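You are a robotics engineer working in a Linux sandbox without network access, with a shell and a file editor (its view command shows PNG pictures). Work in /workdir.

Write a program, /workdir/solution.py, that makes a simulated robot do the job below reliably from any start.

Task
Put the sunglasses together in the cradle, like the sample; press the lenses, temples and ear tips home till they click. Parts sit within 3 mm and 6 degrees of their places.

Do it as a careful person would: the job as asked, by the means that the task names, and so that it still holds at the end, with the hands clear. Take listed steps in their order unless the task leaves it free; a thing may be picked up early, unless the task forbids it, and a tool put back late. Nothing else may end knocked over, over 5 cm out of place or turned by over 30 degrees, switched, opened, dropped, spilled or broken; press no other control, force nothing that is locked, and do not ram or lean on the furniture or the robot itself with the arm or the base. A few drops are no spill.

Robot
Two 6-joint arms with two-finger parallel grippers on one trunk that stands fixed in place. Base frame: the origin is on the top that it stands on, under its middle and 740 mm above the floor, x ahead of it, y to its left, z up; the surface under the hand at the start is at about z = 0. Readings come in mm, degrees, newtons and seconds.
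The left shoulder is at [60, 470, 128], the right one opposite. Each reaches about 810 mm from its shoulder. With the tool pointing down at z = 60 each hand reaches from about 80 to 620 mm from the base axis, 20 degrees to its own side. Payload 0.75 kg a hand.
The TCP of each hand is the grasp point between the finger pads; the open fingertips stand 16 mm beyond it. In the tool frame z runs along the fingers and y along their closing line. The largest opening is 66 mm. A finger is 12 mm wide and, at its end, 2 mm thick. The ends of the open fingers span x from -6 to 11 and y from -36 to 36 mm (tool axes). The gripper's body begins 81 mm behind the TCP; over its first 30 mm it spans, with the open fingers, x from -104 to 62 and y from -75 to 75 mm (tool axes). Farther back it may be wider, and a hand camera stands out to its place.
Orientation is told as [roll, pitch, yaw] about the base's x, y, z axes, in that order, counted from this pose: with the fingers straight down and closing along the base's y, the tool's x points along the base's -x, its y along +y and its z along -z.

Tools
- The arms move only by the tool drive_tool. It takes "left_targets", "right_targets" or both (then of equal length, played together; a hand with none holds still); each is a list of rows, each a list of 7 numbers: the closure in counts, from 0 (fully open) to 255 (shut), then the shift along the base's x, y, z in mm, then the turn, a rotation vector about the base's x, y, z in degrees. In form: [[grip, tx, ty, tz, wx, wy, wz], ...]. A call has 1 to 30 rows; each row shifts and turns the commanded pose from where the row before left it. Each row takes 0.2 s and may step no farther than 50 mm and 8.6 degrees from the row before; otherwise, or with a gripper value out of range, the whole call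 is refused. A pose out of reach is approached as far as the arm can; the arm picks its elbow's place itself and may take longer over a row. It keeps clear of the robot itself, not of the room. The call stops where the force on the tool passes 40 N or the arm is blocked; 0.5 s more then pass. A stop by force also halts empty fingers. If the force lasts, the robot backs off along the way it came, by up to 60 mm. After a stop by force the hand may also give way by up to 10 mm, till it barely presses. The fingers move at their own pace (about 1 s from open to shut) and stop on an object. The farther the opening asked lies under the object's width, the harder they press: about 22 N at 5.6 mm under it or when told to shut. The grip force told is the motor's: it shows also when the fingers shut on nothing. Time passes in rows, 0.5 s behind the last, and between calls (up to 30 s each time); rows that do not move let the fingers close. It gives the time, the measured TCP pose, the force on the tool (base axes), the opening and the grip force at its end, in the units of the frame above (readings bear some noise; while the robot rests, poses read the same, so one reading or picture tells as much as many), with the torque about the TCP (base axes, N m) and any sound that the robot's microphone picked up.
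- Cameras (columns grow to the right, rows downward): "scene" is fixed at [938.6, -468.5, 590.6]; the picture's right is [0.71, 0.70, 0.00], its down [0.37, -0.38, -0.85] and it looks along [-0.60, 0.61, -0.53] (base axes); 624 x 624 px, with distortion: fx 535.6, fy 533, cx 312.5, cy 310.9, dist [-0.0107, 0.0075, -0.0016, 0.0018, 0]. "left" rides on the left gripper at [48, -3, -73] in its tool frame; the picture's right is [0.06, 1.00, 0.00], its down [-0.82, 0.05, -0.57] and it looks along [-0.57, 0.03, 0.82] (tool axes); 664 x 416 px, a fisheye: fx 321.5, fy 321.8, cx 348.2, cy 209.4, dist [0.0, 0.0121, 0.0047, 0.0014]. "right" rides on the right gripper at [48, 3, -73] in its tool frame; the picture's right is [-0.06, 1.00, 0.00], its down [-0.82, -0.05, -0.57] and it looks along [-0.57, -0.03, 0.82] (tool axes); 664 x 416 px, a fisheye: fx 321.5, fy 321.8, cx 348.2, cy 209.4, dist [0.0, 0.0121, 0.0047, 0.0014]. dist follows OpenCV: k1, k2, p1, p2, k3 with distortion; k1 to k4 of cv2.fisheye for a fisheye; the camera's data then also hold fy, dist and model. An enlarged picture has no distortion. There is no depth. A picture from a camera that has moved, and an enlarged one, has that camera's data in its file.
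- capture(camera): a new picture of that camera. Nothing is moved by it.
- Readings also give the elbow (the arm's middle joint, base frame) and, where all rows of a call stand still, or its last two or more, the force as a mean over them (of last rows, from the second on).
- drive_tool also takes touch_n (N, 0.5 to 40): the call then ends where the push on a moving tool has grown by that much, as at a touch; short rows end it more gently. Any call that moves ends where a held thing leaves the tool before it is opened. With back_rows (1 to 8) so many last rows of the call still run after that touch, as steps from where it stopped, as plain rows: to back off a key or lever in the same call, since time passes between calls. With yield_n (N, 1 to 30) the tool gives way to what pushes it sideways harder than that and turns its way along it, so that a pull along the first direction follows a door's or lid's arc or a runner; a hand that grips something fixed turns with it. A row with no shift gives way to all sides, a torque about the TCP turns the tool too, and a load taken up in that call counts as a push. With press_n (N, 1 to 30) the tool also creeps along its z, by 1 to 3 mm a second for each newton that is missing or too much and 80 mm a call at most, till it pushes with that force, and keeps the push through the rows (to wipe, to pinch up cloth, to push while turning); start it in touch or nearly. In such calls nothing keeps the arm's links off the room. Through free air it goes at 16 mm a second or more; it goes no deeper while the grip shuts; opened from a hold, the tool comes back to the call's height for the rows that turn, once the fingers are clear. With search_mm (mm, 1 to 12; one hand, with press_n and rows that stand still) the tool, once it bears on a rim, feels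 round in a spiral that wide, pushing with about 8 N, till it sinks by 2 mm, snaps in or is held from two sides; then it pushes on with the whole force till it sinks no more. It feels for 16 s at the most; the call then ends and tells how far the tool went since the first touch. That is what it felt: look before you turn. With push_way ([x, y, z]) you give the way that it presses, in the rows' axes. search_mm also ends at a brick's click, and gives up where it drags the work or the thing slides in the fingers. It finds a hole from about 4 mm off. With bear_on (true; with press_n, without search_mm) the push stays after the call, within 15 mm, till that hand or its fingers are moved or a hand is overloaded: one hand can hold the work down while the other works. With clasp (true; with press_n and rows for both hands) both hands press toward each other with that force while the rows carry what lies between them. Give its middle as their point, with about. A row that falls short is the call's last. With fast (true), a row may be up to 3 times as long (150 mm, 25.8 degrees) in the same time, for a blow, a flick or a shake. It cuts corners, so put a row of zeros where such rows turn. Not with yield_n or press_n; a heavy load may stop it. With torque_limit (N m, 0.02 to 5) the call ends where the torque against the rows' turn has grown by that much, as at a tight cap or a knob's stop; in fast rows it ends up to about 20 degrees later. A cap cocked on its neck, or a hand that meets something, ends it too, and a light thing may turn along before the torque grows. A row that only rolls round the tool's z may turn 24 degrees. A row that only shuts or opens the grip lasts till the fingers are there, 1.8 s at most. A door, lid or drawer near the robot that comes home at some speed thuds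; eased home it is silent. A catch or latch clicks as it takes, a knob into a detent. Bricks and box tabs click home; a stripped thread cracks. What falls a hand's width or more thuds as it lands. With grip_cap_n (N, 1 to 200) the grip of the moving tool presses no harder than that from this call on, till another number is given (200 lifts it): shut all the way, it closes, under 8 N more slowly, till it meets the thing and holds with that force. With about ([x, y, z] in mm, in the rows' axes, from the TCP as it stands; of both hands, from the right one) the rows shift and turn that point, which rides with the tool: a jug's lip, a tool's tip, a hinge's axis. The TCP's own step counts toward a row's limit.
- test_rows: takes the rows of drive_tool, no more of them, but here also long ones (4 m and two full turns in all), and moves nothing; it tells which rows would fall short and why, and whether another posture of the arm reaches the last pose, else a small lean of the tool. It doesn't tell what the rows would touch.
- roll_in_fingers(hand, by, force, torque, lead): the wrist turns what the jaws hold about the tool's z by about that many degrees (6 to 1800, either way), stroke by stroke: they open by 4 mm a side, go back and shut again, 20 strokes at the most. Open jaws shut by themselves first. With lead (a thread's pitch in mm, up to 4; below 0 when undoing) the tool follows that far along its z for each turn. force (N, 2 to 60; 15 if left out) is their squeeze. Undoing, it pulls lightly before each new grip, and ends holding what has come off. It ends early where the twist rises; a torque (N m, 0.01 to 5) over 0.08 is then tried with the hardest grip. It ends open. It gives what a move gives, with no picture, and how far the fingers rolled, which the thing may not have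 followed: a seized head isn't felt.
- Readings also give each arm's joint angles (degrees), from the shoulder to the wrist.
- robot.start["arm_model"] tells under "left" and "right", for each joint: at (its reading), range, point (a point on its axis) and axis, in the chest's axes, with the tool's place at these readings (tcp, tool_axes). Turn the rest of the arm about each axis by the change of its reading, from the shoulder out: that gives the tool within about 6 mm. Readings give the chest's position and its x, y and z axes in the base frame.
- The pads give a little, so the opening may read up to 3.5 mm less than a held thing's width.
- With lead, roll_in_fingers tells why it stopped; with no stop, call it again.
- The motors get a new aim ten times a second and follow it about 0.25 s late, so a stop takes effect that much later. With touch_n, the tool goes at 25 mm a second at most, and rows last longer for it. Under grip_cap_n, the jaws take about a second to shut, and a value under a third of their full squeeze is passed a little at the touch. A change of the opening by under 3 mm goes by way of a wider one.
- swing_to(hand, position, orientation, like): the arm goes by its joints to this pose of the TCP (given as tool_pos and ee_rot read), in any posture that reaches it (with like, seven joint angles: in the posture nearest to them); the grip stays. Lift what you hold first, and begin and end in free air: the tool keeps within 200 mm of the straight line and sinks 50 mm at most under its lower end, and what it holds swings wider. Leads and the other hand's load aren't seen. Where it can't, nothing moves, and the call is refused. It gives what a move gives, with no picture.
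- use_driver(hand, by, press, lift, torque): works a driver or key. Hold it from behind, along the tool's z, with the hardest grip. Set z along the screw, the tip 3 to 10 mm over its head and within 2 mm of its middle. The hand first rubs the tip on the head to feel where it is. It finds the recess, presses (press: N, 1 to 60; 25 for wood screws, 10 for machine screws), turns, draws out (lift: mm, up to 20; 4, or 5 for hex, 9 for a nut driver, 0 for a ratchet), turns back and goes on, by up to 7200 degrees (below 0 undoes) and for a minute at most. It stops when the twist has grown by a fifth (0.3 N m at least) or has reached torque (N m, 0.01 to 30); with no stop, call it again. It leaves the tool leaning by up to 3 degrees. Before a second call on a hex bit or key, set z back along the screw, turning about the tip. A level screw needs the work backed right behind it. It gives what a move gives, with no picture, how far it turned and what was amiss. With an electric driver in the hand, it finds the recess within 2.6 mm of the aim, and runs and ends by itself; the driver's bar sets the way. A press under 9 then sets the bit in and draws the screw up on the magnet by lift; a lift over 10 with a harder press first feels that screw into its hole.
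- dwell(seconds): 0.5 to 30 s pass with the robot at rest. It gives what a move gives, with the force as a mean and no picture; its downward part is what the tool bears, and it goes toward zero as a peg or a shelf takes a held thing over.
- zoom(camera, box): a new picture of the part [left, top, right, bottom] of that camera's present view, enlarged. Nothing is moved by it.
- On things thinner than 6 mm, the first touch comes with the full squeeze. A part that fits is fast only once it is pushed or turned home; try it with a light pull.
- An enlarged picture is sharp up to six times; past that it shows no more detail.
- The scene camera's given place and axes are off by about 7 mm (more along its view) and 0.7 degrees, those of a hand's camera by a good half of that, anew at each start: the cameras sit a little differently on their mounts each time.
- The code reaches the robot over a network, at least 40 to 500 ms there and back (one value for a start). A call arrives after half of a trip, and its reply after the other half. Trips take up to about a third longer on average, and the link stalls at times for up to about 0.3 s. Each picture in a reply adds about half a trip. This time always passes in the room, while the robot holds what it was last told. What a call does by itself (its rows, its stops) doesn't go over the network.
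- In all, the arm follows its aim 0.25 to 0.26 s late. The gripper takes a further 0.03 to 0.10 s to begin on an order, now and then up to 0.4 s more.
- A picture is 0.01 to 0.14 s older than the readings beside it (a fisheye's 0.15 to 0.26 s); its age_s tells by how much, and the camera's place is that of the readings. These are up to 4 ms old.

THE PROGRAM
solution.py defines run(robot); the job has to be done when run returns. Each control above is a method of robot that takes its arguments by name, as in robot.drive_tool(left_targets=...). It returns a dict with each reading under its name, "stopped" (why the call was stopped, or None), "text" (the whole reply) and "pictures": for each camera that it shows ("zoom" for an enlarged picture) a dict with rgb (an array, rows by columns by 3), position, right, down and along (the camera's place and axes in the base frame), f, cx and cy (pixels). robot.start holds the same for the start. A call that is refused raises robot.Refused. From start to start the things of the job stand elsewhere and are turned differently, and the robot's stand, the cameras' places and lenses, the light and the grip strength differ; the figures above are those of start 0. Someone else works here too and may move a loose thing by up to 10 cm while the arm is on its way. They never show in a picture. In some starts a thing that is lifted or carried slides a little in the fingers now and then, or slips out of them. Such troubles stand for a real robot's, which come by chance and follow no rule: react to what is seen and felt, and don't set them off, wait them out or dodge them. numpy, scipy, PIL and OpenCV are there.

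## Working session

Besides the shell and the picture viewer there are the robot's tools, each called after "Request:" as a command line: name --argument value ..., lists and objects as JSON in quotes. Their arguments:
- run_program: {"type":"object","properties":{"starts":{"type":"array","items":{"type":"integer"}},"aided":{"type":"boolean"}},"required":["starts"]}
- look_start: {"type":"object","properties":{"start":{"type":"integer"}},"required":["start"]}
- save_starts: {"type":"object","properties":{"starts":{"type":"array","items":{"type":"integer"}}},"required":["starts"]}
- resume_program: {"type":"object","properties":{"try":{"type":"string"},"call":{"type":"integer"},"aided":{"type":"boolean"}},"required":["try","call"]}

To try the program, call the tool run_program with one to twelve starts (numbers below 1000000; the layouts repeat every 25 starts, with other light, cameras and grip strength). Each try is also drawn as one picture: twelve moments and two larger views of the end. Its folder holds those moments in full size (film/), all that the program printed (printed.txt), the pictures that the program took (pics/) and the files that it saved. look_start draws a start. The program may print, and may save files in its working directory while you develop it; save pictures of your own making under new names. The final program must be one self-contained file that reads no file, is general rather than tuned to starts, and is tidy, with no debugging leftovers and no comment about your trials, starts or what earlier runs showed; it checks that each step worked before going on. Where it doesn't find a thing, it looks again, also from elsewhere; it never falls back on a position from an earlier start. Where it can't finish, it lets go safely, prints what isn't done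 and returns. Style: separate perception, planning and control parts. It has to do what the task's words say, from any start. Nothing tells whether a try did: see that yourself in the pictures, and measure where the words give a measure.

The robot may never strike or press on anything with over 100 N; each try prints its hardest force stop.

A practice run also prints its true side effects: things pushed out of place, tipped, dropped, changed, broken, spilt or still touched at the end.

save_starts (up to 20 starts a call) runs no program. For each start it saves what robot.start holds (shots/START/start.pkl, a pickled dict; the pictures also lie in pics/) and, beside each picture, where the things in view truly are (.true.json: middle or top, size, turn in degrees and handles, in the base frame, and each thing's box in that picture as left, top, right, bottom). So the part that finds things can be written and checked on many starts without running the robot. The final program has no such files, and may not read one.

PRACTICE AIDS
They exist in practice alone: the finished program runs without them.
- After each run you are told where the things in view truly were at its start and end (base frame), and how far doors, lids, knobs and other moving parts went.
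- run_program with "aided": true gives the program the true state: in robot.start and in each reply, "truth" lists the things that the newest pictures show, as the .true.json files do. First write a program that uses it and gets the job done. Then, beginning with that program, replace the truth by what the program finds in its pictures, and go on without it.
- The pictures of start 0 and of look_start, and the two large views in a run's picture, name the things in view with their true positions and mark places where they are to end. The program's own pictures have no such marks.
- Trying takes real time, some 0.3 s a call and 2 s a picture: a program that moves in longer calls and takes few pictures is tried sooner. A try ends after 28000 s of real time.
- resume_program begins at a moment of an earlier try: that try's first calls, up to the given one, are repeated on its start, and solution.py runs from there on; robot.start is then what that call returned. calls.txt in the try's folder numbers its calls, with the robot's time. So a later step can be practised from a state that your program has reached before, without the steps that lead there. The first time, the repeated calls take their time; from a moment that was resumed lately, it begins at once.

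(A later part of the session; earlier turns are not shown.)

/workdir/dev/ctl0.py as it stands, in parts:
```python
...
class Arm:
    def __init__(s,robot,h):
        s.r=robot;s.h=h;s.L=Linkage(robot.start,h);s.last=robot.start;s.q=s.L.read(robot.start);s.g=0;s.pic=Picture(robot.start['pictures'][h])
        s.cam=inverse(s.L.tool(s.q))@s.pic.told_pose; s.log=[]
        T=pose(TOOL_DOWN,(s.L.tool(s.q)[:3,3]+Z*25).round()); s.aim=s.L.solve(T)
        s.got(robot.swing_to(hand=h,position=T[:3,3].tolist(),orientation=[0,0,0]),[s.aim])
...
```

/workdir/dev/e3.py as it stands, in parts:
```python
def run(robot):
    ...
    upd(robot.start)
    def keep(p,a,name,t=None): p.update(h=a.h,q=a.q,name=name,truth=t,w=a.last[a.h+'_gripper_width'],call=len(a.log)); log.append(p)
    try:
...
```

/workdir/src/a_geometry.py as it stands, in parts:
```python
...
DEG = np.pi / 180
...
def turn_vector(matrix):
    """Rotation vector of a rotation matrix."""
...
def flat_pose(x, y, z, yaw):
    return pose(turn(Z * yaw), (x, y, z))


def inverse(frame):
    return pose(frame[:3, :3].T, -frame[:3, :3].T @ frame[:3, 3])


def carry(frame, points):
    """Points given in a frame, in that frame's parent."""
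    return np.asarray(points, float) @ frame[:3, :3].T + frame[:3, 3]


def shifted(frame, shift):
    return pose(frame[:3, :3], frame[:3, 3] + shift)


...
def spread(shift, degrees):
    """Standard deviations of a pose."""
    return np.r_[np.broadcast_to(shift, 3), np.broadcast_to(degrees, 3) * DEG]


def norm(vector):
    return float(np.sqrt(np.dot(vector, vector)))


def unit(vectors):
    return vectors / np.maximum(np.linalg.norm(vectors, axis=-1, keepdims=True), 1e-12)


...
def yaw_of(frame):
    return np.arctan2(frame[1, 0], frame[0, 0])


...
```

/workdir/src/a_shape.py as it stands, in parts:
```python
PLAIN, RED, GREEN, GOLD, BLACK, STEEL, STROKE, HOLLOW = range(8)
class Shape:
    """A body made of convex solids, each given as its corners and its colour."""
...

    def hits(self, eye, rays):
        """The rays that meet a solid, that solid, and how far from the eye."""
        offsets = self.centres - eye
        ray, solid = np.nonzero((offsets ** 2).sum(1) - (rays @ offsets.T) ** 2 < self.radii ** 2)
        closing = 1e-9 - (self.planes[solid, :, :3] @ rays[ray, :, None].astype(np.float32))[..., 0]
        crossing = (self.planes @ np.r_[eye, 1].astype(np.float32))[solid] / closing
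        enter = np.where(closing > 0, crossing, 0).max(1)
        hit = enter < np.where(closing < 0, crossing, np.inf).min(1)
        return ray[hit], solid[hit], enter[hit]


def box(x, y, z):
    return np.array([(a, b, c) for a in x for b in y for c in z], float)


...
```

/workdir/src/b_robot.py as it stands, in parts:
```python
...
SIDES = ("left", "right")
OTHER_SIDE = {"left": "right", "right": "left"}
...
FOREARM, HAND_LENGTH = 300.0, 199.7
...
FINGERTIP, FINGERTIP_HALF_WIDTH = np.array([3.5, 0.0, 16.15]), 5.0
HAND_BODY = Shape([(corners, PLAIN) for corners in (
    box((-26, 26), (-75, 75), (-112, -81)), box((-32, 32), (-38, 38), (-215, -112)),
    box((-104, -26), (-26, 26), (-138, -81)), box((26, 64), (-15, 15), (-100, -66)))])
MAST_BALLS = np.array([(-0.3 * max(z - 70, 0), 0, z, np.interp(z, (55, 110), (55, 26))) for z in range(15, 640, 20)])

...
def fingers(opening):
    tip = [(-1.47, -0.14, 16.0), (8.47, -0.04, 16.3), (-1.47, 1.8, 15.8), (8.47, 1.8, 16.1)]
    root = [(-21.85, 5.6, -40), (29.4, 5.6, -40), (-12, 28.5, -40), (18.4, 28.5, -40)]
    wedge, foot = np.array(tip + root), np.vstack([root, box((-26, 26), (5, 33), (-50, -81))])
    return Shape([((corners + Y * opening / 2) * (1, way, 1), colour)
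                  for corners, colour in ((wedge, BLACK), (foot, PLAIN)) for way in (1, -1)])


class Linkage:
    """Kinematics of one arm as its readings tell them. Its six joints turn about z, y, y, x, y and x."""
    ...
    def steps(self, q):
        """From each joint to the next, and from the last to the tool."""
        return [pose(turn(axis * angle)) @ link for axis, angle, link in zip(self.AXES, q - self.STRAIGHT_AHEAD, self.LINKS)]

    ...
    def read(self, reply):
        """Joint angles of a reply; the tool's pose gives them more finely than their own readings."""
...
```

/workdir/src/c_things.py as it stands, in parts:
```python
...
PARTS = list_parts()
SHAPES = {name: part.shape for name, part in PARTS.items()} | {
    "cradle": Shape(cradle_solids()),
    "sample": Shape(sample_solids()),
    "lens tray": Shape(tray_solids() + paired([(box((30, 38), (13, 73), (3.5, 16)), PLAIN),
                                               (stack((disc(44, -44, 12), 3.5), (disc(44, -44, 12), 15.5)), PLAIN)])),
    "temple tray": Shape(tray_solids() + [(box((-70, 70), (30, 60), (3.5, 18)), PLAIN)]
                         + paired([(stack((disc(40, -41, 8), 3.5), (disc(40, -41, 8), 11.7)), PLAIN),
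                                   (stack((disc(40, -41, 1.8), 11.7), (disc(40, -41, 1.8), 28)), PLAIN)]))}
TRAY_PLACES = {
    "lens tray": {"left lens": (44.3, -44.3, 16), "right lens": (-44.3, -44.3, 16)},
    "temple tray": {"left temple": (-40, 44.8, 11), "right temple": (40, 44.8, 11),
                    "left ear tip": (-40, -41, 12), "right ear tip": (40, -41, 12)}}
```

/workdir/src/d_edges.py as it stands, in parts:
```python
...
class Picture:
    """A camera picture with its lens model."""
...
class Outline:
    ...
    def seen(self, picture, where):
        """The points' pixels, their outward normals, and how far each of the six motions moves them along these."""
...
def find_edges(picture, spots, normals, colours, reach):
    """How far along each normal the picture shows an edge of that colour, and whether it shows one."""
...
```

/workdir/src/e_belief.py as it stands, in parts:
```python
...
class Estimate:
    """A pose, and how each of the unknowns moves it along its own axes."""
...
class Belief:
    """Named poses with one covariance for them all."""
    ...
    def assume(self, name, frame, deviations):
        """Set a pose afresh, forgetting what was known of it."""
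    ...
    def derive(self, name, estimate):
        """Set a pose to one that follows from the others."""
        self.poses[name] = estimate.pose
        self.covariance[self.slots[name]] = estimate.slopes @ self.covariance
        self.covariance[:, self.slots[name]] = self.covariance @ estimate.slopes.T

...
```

```bash
cd /workdir && sed -i 's/(44.3, -44.3, 16), "right lens": (-44.3/(44, -44.3, 16), "right lens": (-44/; s/44.8, 11)/44.6, 11)/g; s/, -41, 12)/, -40.6, 12)/g; s/disc(40, -41,/disc(40, -40.6,/g' src/c_things.py && cat > src/f_world.py <<'E'
class World:
    """Where the hands, the cameras and the things truly are. Each thing is placed in its parent:
    another thing, a hand, or the table (None)."""

    JOINT_DOUBTS = [spread((6, 4, 1), (0.3, 0.3, 1)), spread(0.1, (0.1, 0.3, 0)), spread(0.1, (0.1, 0.6, 0.1)),
                    spread(0.1, (3, 0.1, 0.1)), spread(0.1, (0, 2, 0.1)), spread(0.1, (2.5, 0, 0.1))]

    def __init__(self, start):
        self.linkages = {side: Linkage(start, side) for side in SIDES}
        self.belief, self.parents, self.joints, self.openings = Belief(), {}, {}, {}
        self.note(start)
        for side in SIDES:
            for joint, deviations in enumerate(self.JOINT_DOUBTS):
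                self.belief.assume((side, joint), pose(), deviations)
            mount = inverse(self.linkages[side].tool(self.joints[side])) @ Picture(start["pictures"][side]).told_pose
            self.belief.assume((side, "camera"), mount, spread(3.5, 0.35))
        self.belief.assume(("scene", "camera"), Picture(start["pictures"]["scene"]).told_pose, spread((7, 7, 20), 0.7))
        self.belief.assume("shake", pose(), spread(0, 0))

    def note(self, reply):
        for side in SIDES:
            self.joints[side] = self.linkages[side].read(reply)
            self.openings[side] = round(reply[side + "_gripper_width"], 1)

    def tool(self, side, q=None):
        """The true pose of a tool at these joint readings."""
        linkage = self.linkages[side]
        frame = pose(None, linkage.shoulder)
        for joint, step in enumerate(linkage.steps(self.joints[side] if q is None else q)):
            frame = frame @ self.belief.poses[side, joint] @ step
        return frame

    def solve(self, side, tool, near=None):
        """The joint readings at which a tool truly has this pose; None if it is too far."""
        linkage = self.linkages[side]
        offsets = np.array([turn_vector(self.belief.poses[side, joint]) @ axis for joint, axis in enumerate(linkage.AXES)])
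        q = linkage.solve(tool, near)
        for _ in range(3):
            if q is None:
                return None
            q = linkage.solve(tool @ inverse(self.tool(side, q - offsets)) @ linkage.tool(q), q)
        return None if q is None else q - offsets

    def estimate(self, name):
        """The pose of a thing or a hand in the base frame."""
        if name in self.parents:
            return self.estimate(self.parents[name]) @ self.belief[name]
        result = Estimate(pose(), np.zeros((6, len(self.belief.covariance))))
        if name is not None:
            result = result @ pose(None, self.linkages[name].shoulder)
            for joint, step in enumerate(self.linkages[name].steps(self.joints[name])):
                result = result @ self.belief[name, joint] @ step
        return result

    def pose(self, name):
        if name in self.parents:
            return self.pose(self.parents[name]) @ self.belief.poses[name]
        return pose() if name is None else self.tool(name)

    def seat(self, name):
        return self.pose(PARTS[name].base) @ PARTS[name].seat

    def camera(self, name):
        return self.estimate(name if name in SIDES else None) @ self.belief[name, "camera"] @ self.belief["shake"]

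    def put(self, name, parent, frame, deviations):
        self.parents[name] = parent
        self.belief.assume(name, frame, deviations)

    def attach(self, name, parent):
        """From now on a thing moves with this parent."""
        self.belief.derive(name, self.estimate(parent).inverse() @ self.estimate(name))
        self.parents[name] = parent

    def load(self, side):
        return next((name for name, parent in self.parents.items() if parent == side), None)

    def bodies(self):
        """All that may stand in a camera's view, as shapes with their poses."""
        result = {name: (SHAPES[name], self.pose(name)) for name in self.parents}
        for side in SIDES:
            tool, frames = self.tool(side), self.linkages[side].frames(self.joints[side])
            result[side] = fingers(self.openings[side]), tool
            result[side, "hand"] = HAND_BODY, tool
            result[side, "forearm"] = FOREARM_BODY, frames[3]
        return result


E
python3 - <<'E'
s=open('/workdir/src/b_robot.py').read()
s=s.replace("MAST_BALLS =","FOREARM_BODY = Shape([(box((-FOREARM, 20), (-35, 35), (-25, 25)), PLAIN)])\nMAST_BALLS =")
open('/workdir/src/b_robot.py','w').write(s)
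s=open('/workdir/src/a_shape.py').read()
s=s.replace('''    def hits(self''','''    @functools.cached_property
    def cloud(self):
        """Points along the edges, some 3 mm apart."""
        ends = self.points[self.edge_ends]
        points = np.vstack([np.linspace(first, last, int(norm(last - first) / 3) + 2) for first, last in ends])
        points = points[np.argsort(-points[:, 2])]
        return points[np.unique(np.round(points / 2.5), axis=0, return_index=True)[1]]

    def distances(self, points):
        """How far at least each point is from the body."""
        return (self.planes[..., :3] @ points.T.astype(np.float32) + self.planes[..., 3:]).max(1).min(0)

    def hits(self''')
open('/workdir/src/a_shape.py','w').write(s)
E
cat > src/h_plan.py <<'E'
# ======================================================================================
# Planning: free room, routes and grips.
# ======================================================================================

ROUTE_MARGIN = 16.0
REAR_LIMIT = -150.0


class Room:
    """The free room of one arm, among the things as they stand now."""

    def __init__(self, world, side, without=(), other_arm=True):
        self.world, self.side, self.linkage = world, side, world.linkages[side]
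        self.load = world.load(side)
        names = [name for name in world.parents if name != self.load and name not in without]
        balls = [MAST_BALLS] + [np.pad(carry(world.pose(name), SHAPES[name].cloud), ((0, 0), (0, 1))) for name in names]
        if other_arm:
            balls.append(arm_balls(world, OTHER_SIDE[side], world.joints[OTHER_SIDE[side]]))
        self.balls = np.vstack(balls)

    def allows(self, q):
        """Whether the joints keep off their limits and the arm off its singular postures."""
        if q is None:
            return False
        low, high = self.linkage.limits.T
        inside = (q > low + 5 * DEG).all() and (q < high - 5 * DEG).all()
        return inside and q[2] > 35 * DEG and abs(q[3]) < 125 * DEG and q[4] > 20 * DEG

    def gaps(self, q, opening):
        """How far the fingers, and the rest of the arm, keep from everything."""
        tool, joints = self.world.tool(self.side, q), self.linkage.frames(q)[:, :3, 3]
        own = np.c_[np.vstack([joints[0] - np.outer((100, 55), Z), np.linspace(joints[1], joints[2], 7)[:5]]),
                    (85, 62, 55, 45, 30, 30, 30)]
        balls = np.vstack([own, self.balls])
        local = carry(inverse(tool), balls[:, :3])
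        square = (local ** 2).sum(1)
        gaps = []
        for shape, near in ((fingers(round(opening)), square < 140 ** 2), (HAND_BODY, (square < 260 ** 2) & (local[:, 2] < -25))):
            near |= balls[:, 3] > 0
            corners = carry(tool, shape.points).min(0)
            gaps.append(min((shape.distances(local[near]) - balls[near, 3]).min(), corners[2], corners[0] - REAR_LIMIT))
        high = self.balls[self.balls[:, 2] > 45]
        forearm, offsets = unit(joints[3] - joints[2]), high[:, :3] - joints[2]
        offsets -= np.outer((offsets @ forearm).clip(0, FOREARM), forearm)
        return gaps[0], min(gaps[1], (np.linalg.norm(offsets, axis=1) - high[:, 3]).min() - 42, joints[2, 0] - REAR_LIMIT)

    def gap(self, q):
        """The least gap of the arm and its load."""
        gap = min(self.gaps(q, self.world.openings[self.side]))
        if self.load:
            frame = self.world.tool(self.side, q) @ self.world.belief.poses[self.load]
            corners, local = SHAPES[self.load].points, carry(inverse(frame), self.balls[:, :3])
            outside = np.linalg.norm(local - local.clip(corners.min(0), corners.max(0)), axis=1)
            gap = min(gap, (outside - self.balls[:, 3]).min(), carry(frame, corners)[:, 2].min() - 10)
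        return gap

    def route(self, start, goal):
        """Joint angles to pass through on a free way, or None."""
        margins = [min(self.gap(q) - 2, ROUTE_MARGIN) for q in (start, goal)]

        def free(first, last):
            shares = np.linspace(0, 1, int(sweep(first, last) / 18) + 2)
            for share in shares[np.argsort(np.arange(len(shares)) * 0.618 % 1)]:
                q = first + share * (last - first)
                margin = min(ROUTE_MARGIN + 8, margins[0] + sweep(start, q) / 12, margins[1] + sweep(q, goal) / 12)
                if self.gap(q) < margin:
                    return False
            return True

        for rise in (0, 3, 6, 10, 15, 21, 28, 36):
            up = np.array([0, -rise * DEG, 0, 0, 0, 0])
            for way in ([start, (start + goal) / 2 + up, goal], [start, start + up, goal + up, goal]):
                if all(free(*leg) for leg in itertools.pairwise(way)):
                    return way
        return self._explore(start, goal, free)

    def _explore(self, start, goal, free):
        """Grow a tree of free legs from each end till they meet."""
        chance, trees = np.random.default_rng(0), ([[start]], [[goal]])
        for _ in range(400):
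            q = start + (goal - start) * chance.uniform(0, 1, 6) + chance.normal((0, -12, 0, 0, 0, 0), 18) * DEG
            if self.allows(q) and self.gap(q) > ROUTE_MARGIN:
                nearest = [min(tree, key=lambda way: sweep(way[-1], q)) for tree in trees]
                joined = [free(way[-1], q) for way in nearest]
                if all(joined):
                    return nearest[0] + [q] + nearest[1][::-1]
                for tree, way in itertools.compress(zip(trees, nearest), joined):
                    tree.append(way + [q])
        return None


def sweep(first, last):
    """About how far the hand's corners travel between two postures."""
    return norm((last - first) * (550, 550, 420, 170, 230, 110))


def arm_balls(world, side, q):
    """Balls that enclose an arm."""
    joints = world.linkages[side].frames(q)[:, :3, 3]
    links = np.vstack([np.linspace(joints[1], joints[2], 8), np.linspace(joints[2], joints[3], 8)])
    hand = np.array([(0, 0, -160, 50), (-65, 0, -110, 55), (45, 0, -85, 30)]
                    + [(0, way * y, z, radius) for way in (-1, 1) for y, z, radius in ((40, -95, 50), (42, -45, 38), (30, -5, 30))])
    return np.vstack([np.c_[links, np.full(16, 48)], np.c_[carry(world.tool(side, q), hand[:, :3]), hand[:, 3]]])


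@dataclass
class Transfer:
    """How one arm takes a part from where it is to a goal."""
    side: str
    grip: Grip
    retreat: float
    cost: float


def strain(q, tool):
    """How badly a posture suits fine work: stretched, near the straight wrist, or leaning across the arm."""
    across = tool[:3, 2] @ (-np.sin(q[0]), np.cos(q[0]), 0)
    return (28 * DEG / (q[2] - 11 * DEG)) ** 3 + (22 * DEG / q[4]) ** 3 + 2 * across ** 2 + 0.2 * (q[5] / np.pi) ** 4


def plan_transfers(world, name, goal, sides=SIDES):
    """The transfers that reach and keep clear, the best first."""
    part, origin, options = PARTS[name], world.pose(name), []
    rooms = {side: Room(world, side, [name], other_arm=False) for side in sides}
    for side, grip in itertools.product(sides, part.grips):
        tools = [origin @ grip.tool, goal @ grip.tool]
        postures = [world.linkages[side].solve(tool) for tool in tools]
        if all(map(rooms[side].allows, postures)):
            retreat = FINGERTIP[2] + 30 - max(carry(inverse(grip.tool), part.shape.points)[:, 2].min(), -70)
            cost = grip.cost + 0.3 * strain(postures[0], tools[0]) + strain(postures[1], tools[1])
            options.append(Transfer(side, grip, retreat, cost))
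    for option in sorted(options, key=lambda option: option.cost):
        room, grip = rooms[option.side], option.grip
        if HAND_BODY.distances(carry(inverse(grip.tool), part.shape.cloud)).min() < 8:
            continue
        stations = []
        for place, slack in ((origin, 6), (goal, 2)):
            tool = place @ grip.tool
            stations += [(tool, slack), (shifted(tool, Z * (part.depth + 20)), 0)]
            stations += [(shifted(tool, -share * option.retreat * tool[:3, 2]), 14) for share in (0.5, 1)]
        near = None
        for tool, slack in stations:
            near = world.solve(option.side, tool, None if slack in (2, 6) else near)
            if not room.allows(near) or (np.array(room.gaps(near, grip.width + slack)) < (-0.3, 10)).any():
                break
        else:
            yield option


E
cat > dev/lib2.py <<'E'
import sys,pickle,json,glob,time,os
for f in sorted(glob.glob('/workdir/src/*.py')): exec(compile(open(f).read(),f,'exec'))
exec(open('/workdir/dev/aid.py').read())
np.set_printoptions(suppress=True,precision=2,linewidth=200)
def sheet(ims,cols,sz,f='/tmp/m.jpg'):
    ims=[cv2.resize(i,(sz,int(sz*ims[0].shape[0]/ims[0].shape[1])),interpolation=cv2.INTER_AREA) for i in ims]
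    while len(ims)%cols: ims.append(ims[0]*0)
    cv2.imwrite(f,np.vstack([np.hstack(ims[i:i+cols]) for i in range(0,len(ims),cols)]))
E
cat > dev/aid.py <<'E'
def truth_poses(truth):
    out={}; T={t['name']:t for t in truth if 'size' in t}
    F=lambda t,z:flat_pose(*t['centre'][:2],z,t['yaw']*DEG)
    if 'frame cradle' in T: out['cradle']=F(T['frame cradle'],14)
    if 'mounted sample' in T: out['sample']=F(T['mounted sample'],30)
    if 'sunglasses frame' in T: t=T['sunglasses frame']; out['frame']=F(t,t['centre'][2]-6.5)@pose(None,[0,-1.2,0])
    if 'left tinted lens' in T: out['lens tray']=F(T['left tinted lens'],0)@pose(None,[-44,44.3,0])
    if 'left temple' in T: out['temple tray']=F(T['left temple'],0)@pose(None,[39.3,-44.6,0])
    return out
def put_truth(world,truth):
    for n,F in truth_poses(truth).items():
        if n in world.parents: continue
        world.put(n,None,F,spread(2,(8,8,2)) if n=='frame' else spread((2,2,.1),(.05,.05,1)))
        for k,p in TRAY_PLACES.get(n,{}).items(): world.put(k,n,pose(None,p),spread((.4,.4,.1),(.2,.2,.5)))
def draw(im,pic,o,M,reach=4,mag=3):
    if len(o.points)==0: return im
    U,n,_=o.seen(pic,M); d,ok=find_edges(pic,U,n,o.colours,np.full(len(U),float(reach)))
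    for u,t,k in zip(U.clip(-1e4,1e4),(U+n*d[:,None]*mag).clip(-1e4,1e4),ok):
        if k: cv2.line(im,tuple((u*8).astype(int)),tuple((t*8).astype(int)),(0,255,255),1,cv2.LINE_AA,3)
        cv2.circle(im,tuple((u*8).astype(int)),8,(255,255,0) if k else (255,0,255),-1,cv2.LINE_AA,3)
    return im
def bgr(pic): return np.ascontiguousarray(pic.rgb[:,:,::-1].astype(np.uint8))
E
cat > /tmp/p1.py <<'E'
exec(open('/workdir/dev/lib2.py').read())
for s in range(25):
    st=pickle.load(open(f'/workdir/shots/{s}/start.pkl','rb')); w=World(st); put_truth(w,pickle.load(open(f'/workdir/shots/{s}/truth.pkl','rb'))); t0=time.time()
    c=w.pose('cradle') if 'cradle' in w.parents else None
    if c is None: print(s,'no cradle'); continue
    print(f'{s:2d} {c[0,3]:4.0f} {c[1,3]:4.0f} {yaw_of(c)/DEG:4.0f}','S' if 'sample' in w.parents else '-',end=' |')
    for n,p in PARTS.items():
        if n not in w.parents: print('   missing    ',end='|')
        else:
            o=next(plan_transfers(w,n,w.seat(n)),None)
            if o is None: print('   ------     ',end='|')
            else: print(f' {o.side[0]} w{o.grip.width:2.0f} {np.arcsin(-o.grip.tool[2,0])/DEG:3.0f} {o.cost:3.1f}',end='|')
        w.put(n,p.base,p.seat,spread(1,1))
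    print(f'{time.time()-t0:.1f}')
E
python3 /tmp/p1.py
```

```text
 0  418  111 -135 S | r w17  15 0.6|   ------     | r w37  24 1.6| l w 6  -0 0.2| l w 6  -0 0.2| l w10  15 0.2| l w10  15 0.2|0.2
 1  177    9  -57 - | r w17  15 0.4| r w37  -0 0.2| r w37 -16 0.7| l w 6  -0 0.1|   ------     | l w10  -0 0.1| l w10  15 0.2|0.2
 2  188  -43   81 - | r w17  -0 0.1| r w37  -0 0.1| r w37  -0 0.1| l w 6  30 1.3| l w 6  -0 0.1| l w10  15 0.5| l w10  -0 0.1|0.2
 3  212   35  -88 S | l w17  -0 0.3| r w37   8 0.4| r w37  -0 0.1| l w 6  -0 0.1| l w 6  -0 0.2| l w10  -0 0.1| l w10  15 0.2|0.2
 4  301   16   24 S | r w17  -0 0.2| r w37  -0 0.2| r w37   8 0.4| l w 6  -0 0.1| l w 6  -0 0.2| l w10  15 0.2| l w10  15 0.2|0.2
 5  427  -57 -170 S | r w17  -0 0.2| r w37  -8 0.5| r w37  -0 0.2|   ------     | l w 6 -30 0.7| l w10  45 1.1| l w10  30 0.5|0.1
 6  191   71   76 S | l w17  -0 0.1| l w37  -0 0.2| l w37 -24 1.5| r w 6  -0 0.1| r w13  30 1.6| r w10  -0 0.2| r w10  30 0.5|0.2
 7  436   48  -60 S | l w17  -0 0.3|   ------     |   ------     | l w 6  -0 0.2| l w13  30 1.7| l w10  -0 0.2| l w10  30 0.5|0.1
 8  466  -26  -73 S | r w17 -15 0.6| r w37 -24 1.9| r w37  -8 0.9| l w 6 -30 1.1|   ------     | l w10  30 0.5|   ------     |0.2
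 9  238   32   97 S | l w17  -0 0.1| l w37  -0 0.2| l w37 -24 1.7| r w 6  -0 0.1| r w 6 -30 1.2| r w10  -0 0.1| r w10  30 0.4|0.2
10  377  142 -177 S |   ------     |   ------     |   ------     | l w 6  -0 0.2| l w 6  -0 0.1| l w10  15 0.2| l w10  -0 0.1|0.1
11  454  -22  146 S |   ------     |   ------     |   ------     |   ------     | l w 6  15 0.6| r w10  60 3.3| l w10  15 0.4|0.2
12  339    7 -168 S | r w17  -0 0.2| r w37  -8 0.5| r w37  -0 0.2| l w 6  15 0.3| l w 6  15 0.3| l w10  15 0.4| l w10  15 0.2|0.1
13  438 -104   19 S | r w17 -15 0.3| r w37  -0 0.1| r w37   8 0.3| l w 6  30 0.8| l w 6  45 1.5| l w10  45 1.1| l w10  45 1.1|0.1
14  301  -90   29 S | r w17  -0 0.1| r w37  -0 0.1| r w37  -0 0.1| l w 6  15 0.5| l w 6  15 0.4| l w10  30 0.5| l w10  30 0.5|0.1
15  289  -26  -13 S | r w17  -0 0.2| r w37  -0 0.1| r w37  -0 0.2| l w 6  -0 0.1| l w 6  15 0.5| l w10  -0 0.2| l w10  15 0.4|0.2
16  424   19   -2 S | r w17 -15 0.6| r w37  -8 1.0| r w37 -24 2.1| l w 6  -0 0.2| l w 6  30 1.1| l w10  15 0.2| l w10  30 0.6|0.1
17  168  -24   77 S | l w17  -0 0.1| l w37  -0 0.3| l w37  -0 0.2| r w 6  -0 0.1|   ------     | r w10  -0 0.1| r w10 -15 0.3|0.2
18  175   41  -35 - | r w17  -0 0.2| r w37  -0 0.3| r w37  -0 0.2| l w 6  -0 0.2| l w 6  -0 0.1| l w10  -0 0.1| l w10  -0 0.2|0.2
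19  277  -45 -163 S | r w17  -0 0.2| r w37  -0 0.2| r w37  -0 0.1| l w 6  15 0.3| l w 6  15 0.3| l w10  15 0.4| l w10  15 0.3|0.1
20  167  -23  146 - | r w17  -0 0.1| r w37  -0 0.1|   ------     | l w 6  15 0.4| l w 6  -0 0.2| l w10  15 0.3| l w10  -0 0.1|0.2
21  456  -56   17 S | r w17  -0 0.2| r w37  -0 0.3| r w37  16 0.9| l w 6  30 0.7| l w 6 -30 1.7| l w10  30 0.6| l w10  45 1.1|0.1
22  174  -44  154 - |   ------     | r w37  -0 0.1|   ------     | l w 6  15 0.5| l w 6  15 0.3| l w10  15 0.4| l w10  -0 0.2|0.2
23  159  -26  -55 - | l w17  15 0.4| l w37  -8 0.2|   ------     | r w 6  -0 0.2|   ------     | r w10  -0 0.2| r w10 -15 0.2|0.2
24  162  -37  163 - | r w17  -0 0.2| r w37  -0 0.1|   ------     | l w 6  15 0.3|   ------     | l w10  15 0.3| l w10  -0 0.2|0.2
```

```bash
cd /workdir && cat > /tmp/p2.py <<'E'
exec(open('/workdir/dev/lib2.py').read())
for s in range(25):
    st=pickle.load(open(f'/workdir/shots/{s}/start.pkl','rb')); w=World(st); put_truth(w,pickle.load(open(f'/workdir/shots/{s}/truth.pkl','rb')))
    for n,p in PARTS.items():
        if next(plan_transfers(w,n,w.seat(n)),None) is None:
            print(s,n,'pick',w.pose(n)[:2,3].round(),'seat',w.seat(n)[:2,3].round(),[ [round(norm((F[:3,3]-w.linkages[h].shoulder)[:2])) for F in(w.pose(n),w.seat(n))] for h in SIDES])
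            k=0
            for h in SIDES:
                R=Room(w,h,[n],False)
                for g in sorted(p.grips,key=lambda g:g.cost):
                    Q=[w.solve(h,F@g.tool) for F in(w.pose(n),w.seat(n))]
                    if any(q is None for q in Q) or 'lens' in n or k>3: continue
                    k+=1
                    print('     ',h,g.width,round(np.arcsin(-g.tool[2,0])/DEG),[(q/DEG).round().astype(int).tolist() for q in Q],[np.round(R.gaps(q,g.width+4)).tolist() for q in Q])
        w.put(n,p.base,p.seat,spread(1,1))
print(w.linkages['left'].limits/DEG)
E
python3 /tmp/p2.py
```

```text
0 left lens pick [ 354. -172.] seat [443. 135.] [[706, 509], [419, 716]]
1 right temple pick [ 39. 327.] seat [224. -42.] [[145, 538], [797, 458]]
      left 5.5 0 [[-100, -31, 156, 0, 55, 105], [-72, 41, 60, 0, 78, -105]] [[12.0, 2.0], [9.0, 57.0]]
      left 5.5 0 [[-97, -30, 155, 0, 55, -72], [-73, 42, 59, 0, 79, 74]] [[12.0, 2.0], [9.0, 57.0]]
      left 5.5 15 [[-81, -24, 152, -14, 61, 132], [-78, 46, 53, 14, 87, -112]] [[14.0, 5.0], [9.0, 57.0]]
      left 5.5 -15 [[-122, -30, 157, 18, 57, 72], [-66, 39, 66, -15, 73, -95]] [[14.0, 2.0], [9.0, 57.0]]
5 left temple pick [325. 180.] seat [496. -56.] [[393, 684], [702, 601]]
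      left 5.5 30 [[-40, 32, 84, -14, 91, 153], [-45, 64, 22, -18, 70, 37]] [[14.0, 4.0], [8.0, 66.0]]
      left 5.5 -30 [[-40, 33, 82, -14, 91, -26], [-45, 60, 30, -18, 66, -141]] [[15.0, 14.0], [9.0, 42.0]]
      left 5.5 45 [[-37, 42, 72, -20, 107, 154], [-43, 50, 55, -39, 43, 59]] [[14.0, -15.0], [9.0, 56.0]]
      left 5.5 -45 [[-37, 44, 70, -20, 107, -26], [-42, 50, 57, -40, 42, -120]] [[13.0, 0.0], [9.0, 22.0]]
7 left lens pick [ 423. -291.] seat [419.  79.] [[843, 531], [405, 656]]
7 right lens pick [ 405. -377.] seat [454.  18.] [[915, 600], [357, 628]]
8 right temple pick [299. 254.] seat [497. -88.] [[322, 709], [762, 580]]
      left 13 45 [[-48, 33, 90, 10, 102, -168], [-47, 54, 48, -29, 40, 42]] [[11.0, 18.0], [9.0, 6.0]]
      left 13 -45 [[-49, 34, 88, 10, 102, 12], [-46, 53, 51, -30, 39, -136]] [[11.0, 12.0], [9.0, -22.0]]
      left 13 60 [[-49, 43, 80, 12, 116, -168], [-45, 50, 65, -71, 26, 84]] [[11.0, 3.0], [9.0, -28.0]]
      left 13 -60 [[-49, 44, 79, 12, 116, 12], [-45, 50, 66, -74, 25, -93]] [[11.0, -14.0], [9.0, -28.0]]
8 right ear tip pick [374. 294.] seat [496. -85.] [[360, 706], [826, 581]]
      left 10 45 [[-39, 38, 81, 17, 103, -159], [-46, 50, 40, -24, 51, 35]] [[5.0, 23.0], [5.0, 2.0]]
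      left 10 45 [[-34, 40, 77, 9, 107, -168], [-50, 46, 48, -8, 42, 12]] [[5.0, 20.0], [5.0, 3.0]]
      left 10 45 [[-30, 41, 76, 1, 108, -178], [-54, 46, 47, 12, 43, -17]] [[5.0, 20.0], [5.0, 24.0]]
      left 10 45 [[-26, 41, 76, -6, 108, 172], [-58, 52, 38, 26, 53, -39]] [[5.0, 20.0], [5.0, 18.0]]
10 frame pick [ 229. -300.] seat [377. 142.] [[788, 456], [240, 689]]
      right 16.7 -45 [[6, 19, 119, 31, 79, 29], [81, 65, 30, -45, 78, -95]] [[3.0, 12.0], [8.0, -17.0]]
      right 16.7 45 [[7, 18, 120, 31, 79, -151], [81, 66, 28, -45, 79, 84]] [[2.0, 34.0], [8.0, -12.0]]
10 left lens pick [ 354. -194.] seat [412. 143.] [[726, 481], [403, 707]]
10 right lens pick [ 366. -281.] seat [342. 139.] [[811, 435], [360, 671]]
11 frame pick [ 362. -313.] seat [454. -22.] [[839, 630], [340, 597]]
      right 16.7 0 [[15, 9, 118, 0, 53, 88], [56, 55, 37, 0, 87, -90]] [[10.0, 99.0], [5.0, 76.0]]
      right 16.7 0 [[16, 9, 118, 0, 53, -91], [55, 55, 37, 0, 87, 89]] [[10.0, 99.0], [5.0, 80.0]]
      right 16.7 -15 [[29, 11, 117, 19, 50, 90], [48, 59, 33, -15, 87, -98]] [[17.0, 61.0], [6.0, 73.0]]
      right 16.7 15 [[30, 11, 116, 19, 51, -89], [47, 59, 31, -15, 87, 81]] [[16.0, 81.0], [5.0, 83.0]]
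11 left lens pick [ 432. -337.] seat [482. -42.] [[889, 664], [395, 601]]
11 right lens pick [ 453. -422.] seat [424.  -3.] [[975, 597], [396, 592]]
11 left temple pick [352. 193.] seat [504. -70.] [[402, 699], [725, 598]]
      left 13 -30 [[-28, 14, 114, -38, 52, -76], [-54, 63, 25, 11, 64, 158]] [[10.0, -4.0], [9.0, 37.0]]
      left 13 -45 [[-21, 18, 117, -57, 58, -56], [-55, 49, 58, 28, 33, 141]] [[8.0, -14.0], [9.0, 6.0]]
      left 13 45 [[-22, 17, 117, -56, 58, 122], [-55, 50, 56, 27, 34, -38]] [[9.0, -14.0], [9.0, 25.0]]
      left 13 -60 [[-16, 24, 118, -70, 67, -41], [-56, 46, 73, 81, 20, 88]] [[7.0, -14.0], [9.0, -19.0]]
17 right temple pick [ 118. -341.] seat [172.  45.] [[813, 439], [141, 527]]
      right 5.5 0 [[65, -31, 156, 0, 55, 66], [78, 39, 64, 0, 77, -89]] [[12.0, -7.0], [9.0, 15.0]]
      right 5.5 0 [[67, -32, 156, 0, 56, -112], [77, 39, 64, 0, 77, 90]] [[12.0, -7.0], [9.0, 42.0]]
      right 5.5 15 [[88, -34, 158, -18, 56, 99], [72, 40, 64, 15, 78, -98]] [[9.0, -7.0], [9.0, 51.0]]
      right 5.5 -15 [[48, -22, 152, 13, 61, 41], [84, 40, 63, -15, 79, -80]] [[14.0, 1.0], [9.0, 2.0]]
20 right lens pick [ 136. -303.] seat [137.  -4.] [[776, 481], [184, 472]]
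22 frame pick [ -94. -148.] seat [174. -44.] [[637, 526], [357, 441]]
      left 16.7 -15 [[-115, 53, 45, 14, 75, 117], [-91, 29, 87, 16, 58, 107]] [[-61.0, -100.0], [5.0, -31.0]]
      left 16.7 15 [[-114, 54, 42, 13, 76, -62], [-90, 30, 86, 16, 59, -72]] [[-57.0, -87.0], [4.0, -22.0]]
      left 16.7 -30 [[-119, 48, 59, 31, 63, 103], [-97, 28, 94, 36, 53, 88]] [[-73.0, -115.0], [-18.0, -44.0]]
      left 16.7 30 [[-119, 48, 58, 30, 64, -76], [-96, 28, 93, 36, 54, -90]] [[-69.0, -107.0], [-18.0, -41.0]]
22 right lens pick [ 111. -320.] seat [142. -30.] [[792, 506], [158, 448]]
23 right lens pick [ 39. 322.] seat [180. -54.] [[150, 538], [792, 433]]
23 right temple pick [ 102. -342.] seat [207. -76.] [[813, 565], [135, 421]]
      right 5.5 0 [[71, -33, 157, 0, 56, 77], [69, 20, 97, 0, 63, 34]] [[12.0, -5.0], [9.0, 51.0]]
      right 5.5 0 [[73, -33, 157, 0, 56, -101], [70, 19, 99, 0, 62, -145]] [[12.0, -5.0], [9.0, 51.0]]
      right 5.5 15 [[94, -32, 158, -17, 59, 110], [74, 13, 109, -13, 47, 47]] [[14.0, -5.0], [9.0, 51.0]]
      right 5.5 -15 [[50, -26, 154, 14, 61, 48], [65, 28, 85, 8, 80, 28]] [[14.0, 1.0], [9.0, 57.0]]
24 right lens pick [ 131. -321.] seat [128. -28.] [[794, 502], [165, 448]]
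24 right temple pick [104. 302.] seat [ 93. -28.] [[174, 499], [773, 443]]
      left 5.5 0 [[-76, -24, 151, 0, 53, 99], [-86, 34, 74, 0, 72, 21]] [[12.0, 13.0], [9.0, 6.0]]
      left 5.5 0 [[-74, -23, 151, 0, 53, -79], [-86, 32, 76, 0, 71, -159]] [[12.0, 13.0], [9.0, 6.0]]
      left 5.5 15 [[-59, -19, 149, -16, 58, 125], [-84, 25, 91, -8, 51, 27]] [[14.0, 22.0], [9.0, 9.0]]
      left 5.5 -15 [[-95, -22, 152, 18, 55, 69], [-88, 46, 52, 5, 95, 19]] [[14.0, 11.0], [9.0, 8.0]]
[[-175.  175.]
 [-104.   70.]
 [   2.  178.]
 [-175.  175.]
 [-105.  126.]
 [-175.  175.]]
```

```bash
cd /workdir; ls; ls src dev runs; wc src/*.py
```

```text
dev
pics
runs
shots
solution.py
src
start0
dev:
aid.py
b_robot_old.py
ba.py
ctl0.py
d_edges_old.py
e1.py
e2.py
e3.py
explib.py
fitlib.py
kin.py
lib1.py
lib2.py
mont.py
p1.pkl
p2.pkl
plot.py
shapes0.py
shapes1.py

runs:
003_start19
004_start19
005_start19
006_start19
007_start19
008_start19
008_start4
008_start6

src:
a_geometry.py
a_shape.py
b_robot.py
c_things.py
d_edges.py
e_belief.py
f_world.py
h_plan.py
  101   355  2833 src/a_geometry.py
   94   511  4244 src/a_shape.py
   85   597  4646 src/b_robot.py
  134   801  6529 src/c_things.py
  210  1429 12095 src/d_edges.py
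   65   278  2928 src/e_belief.py
   88   432  4208 src/f_world.py
  149   923  7587 src/h_plan.py
  926  5326 45070 total
```

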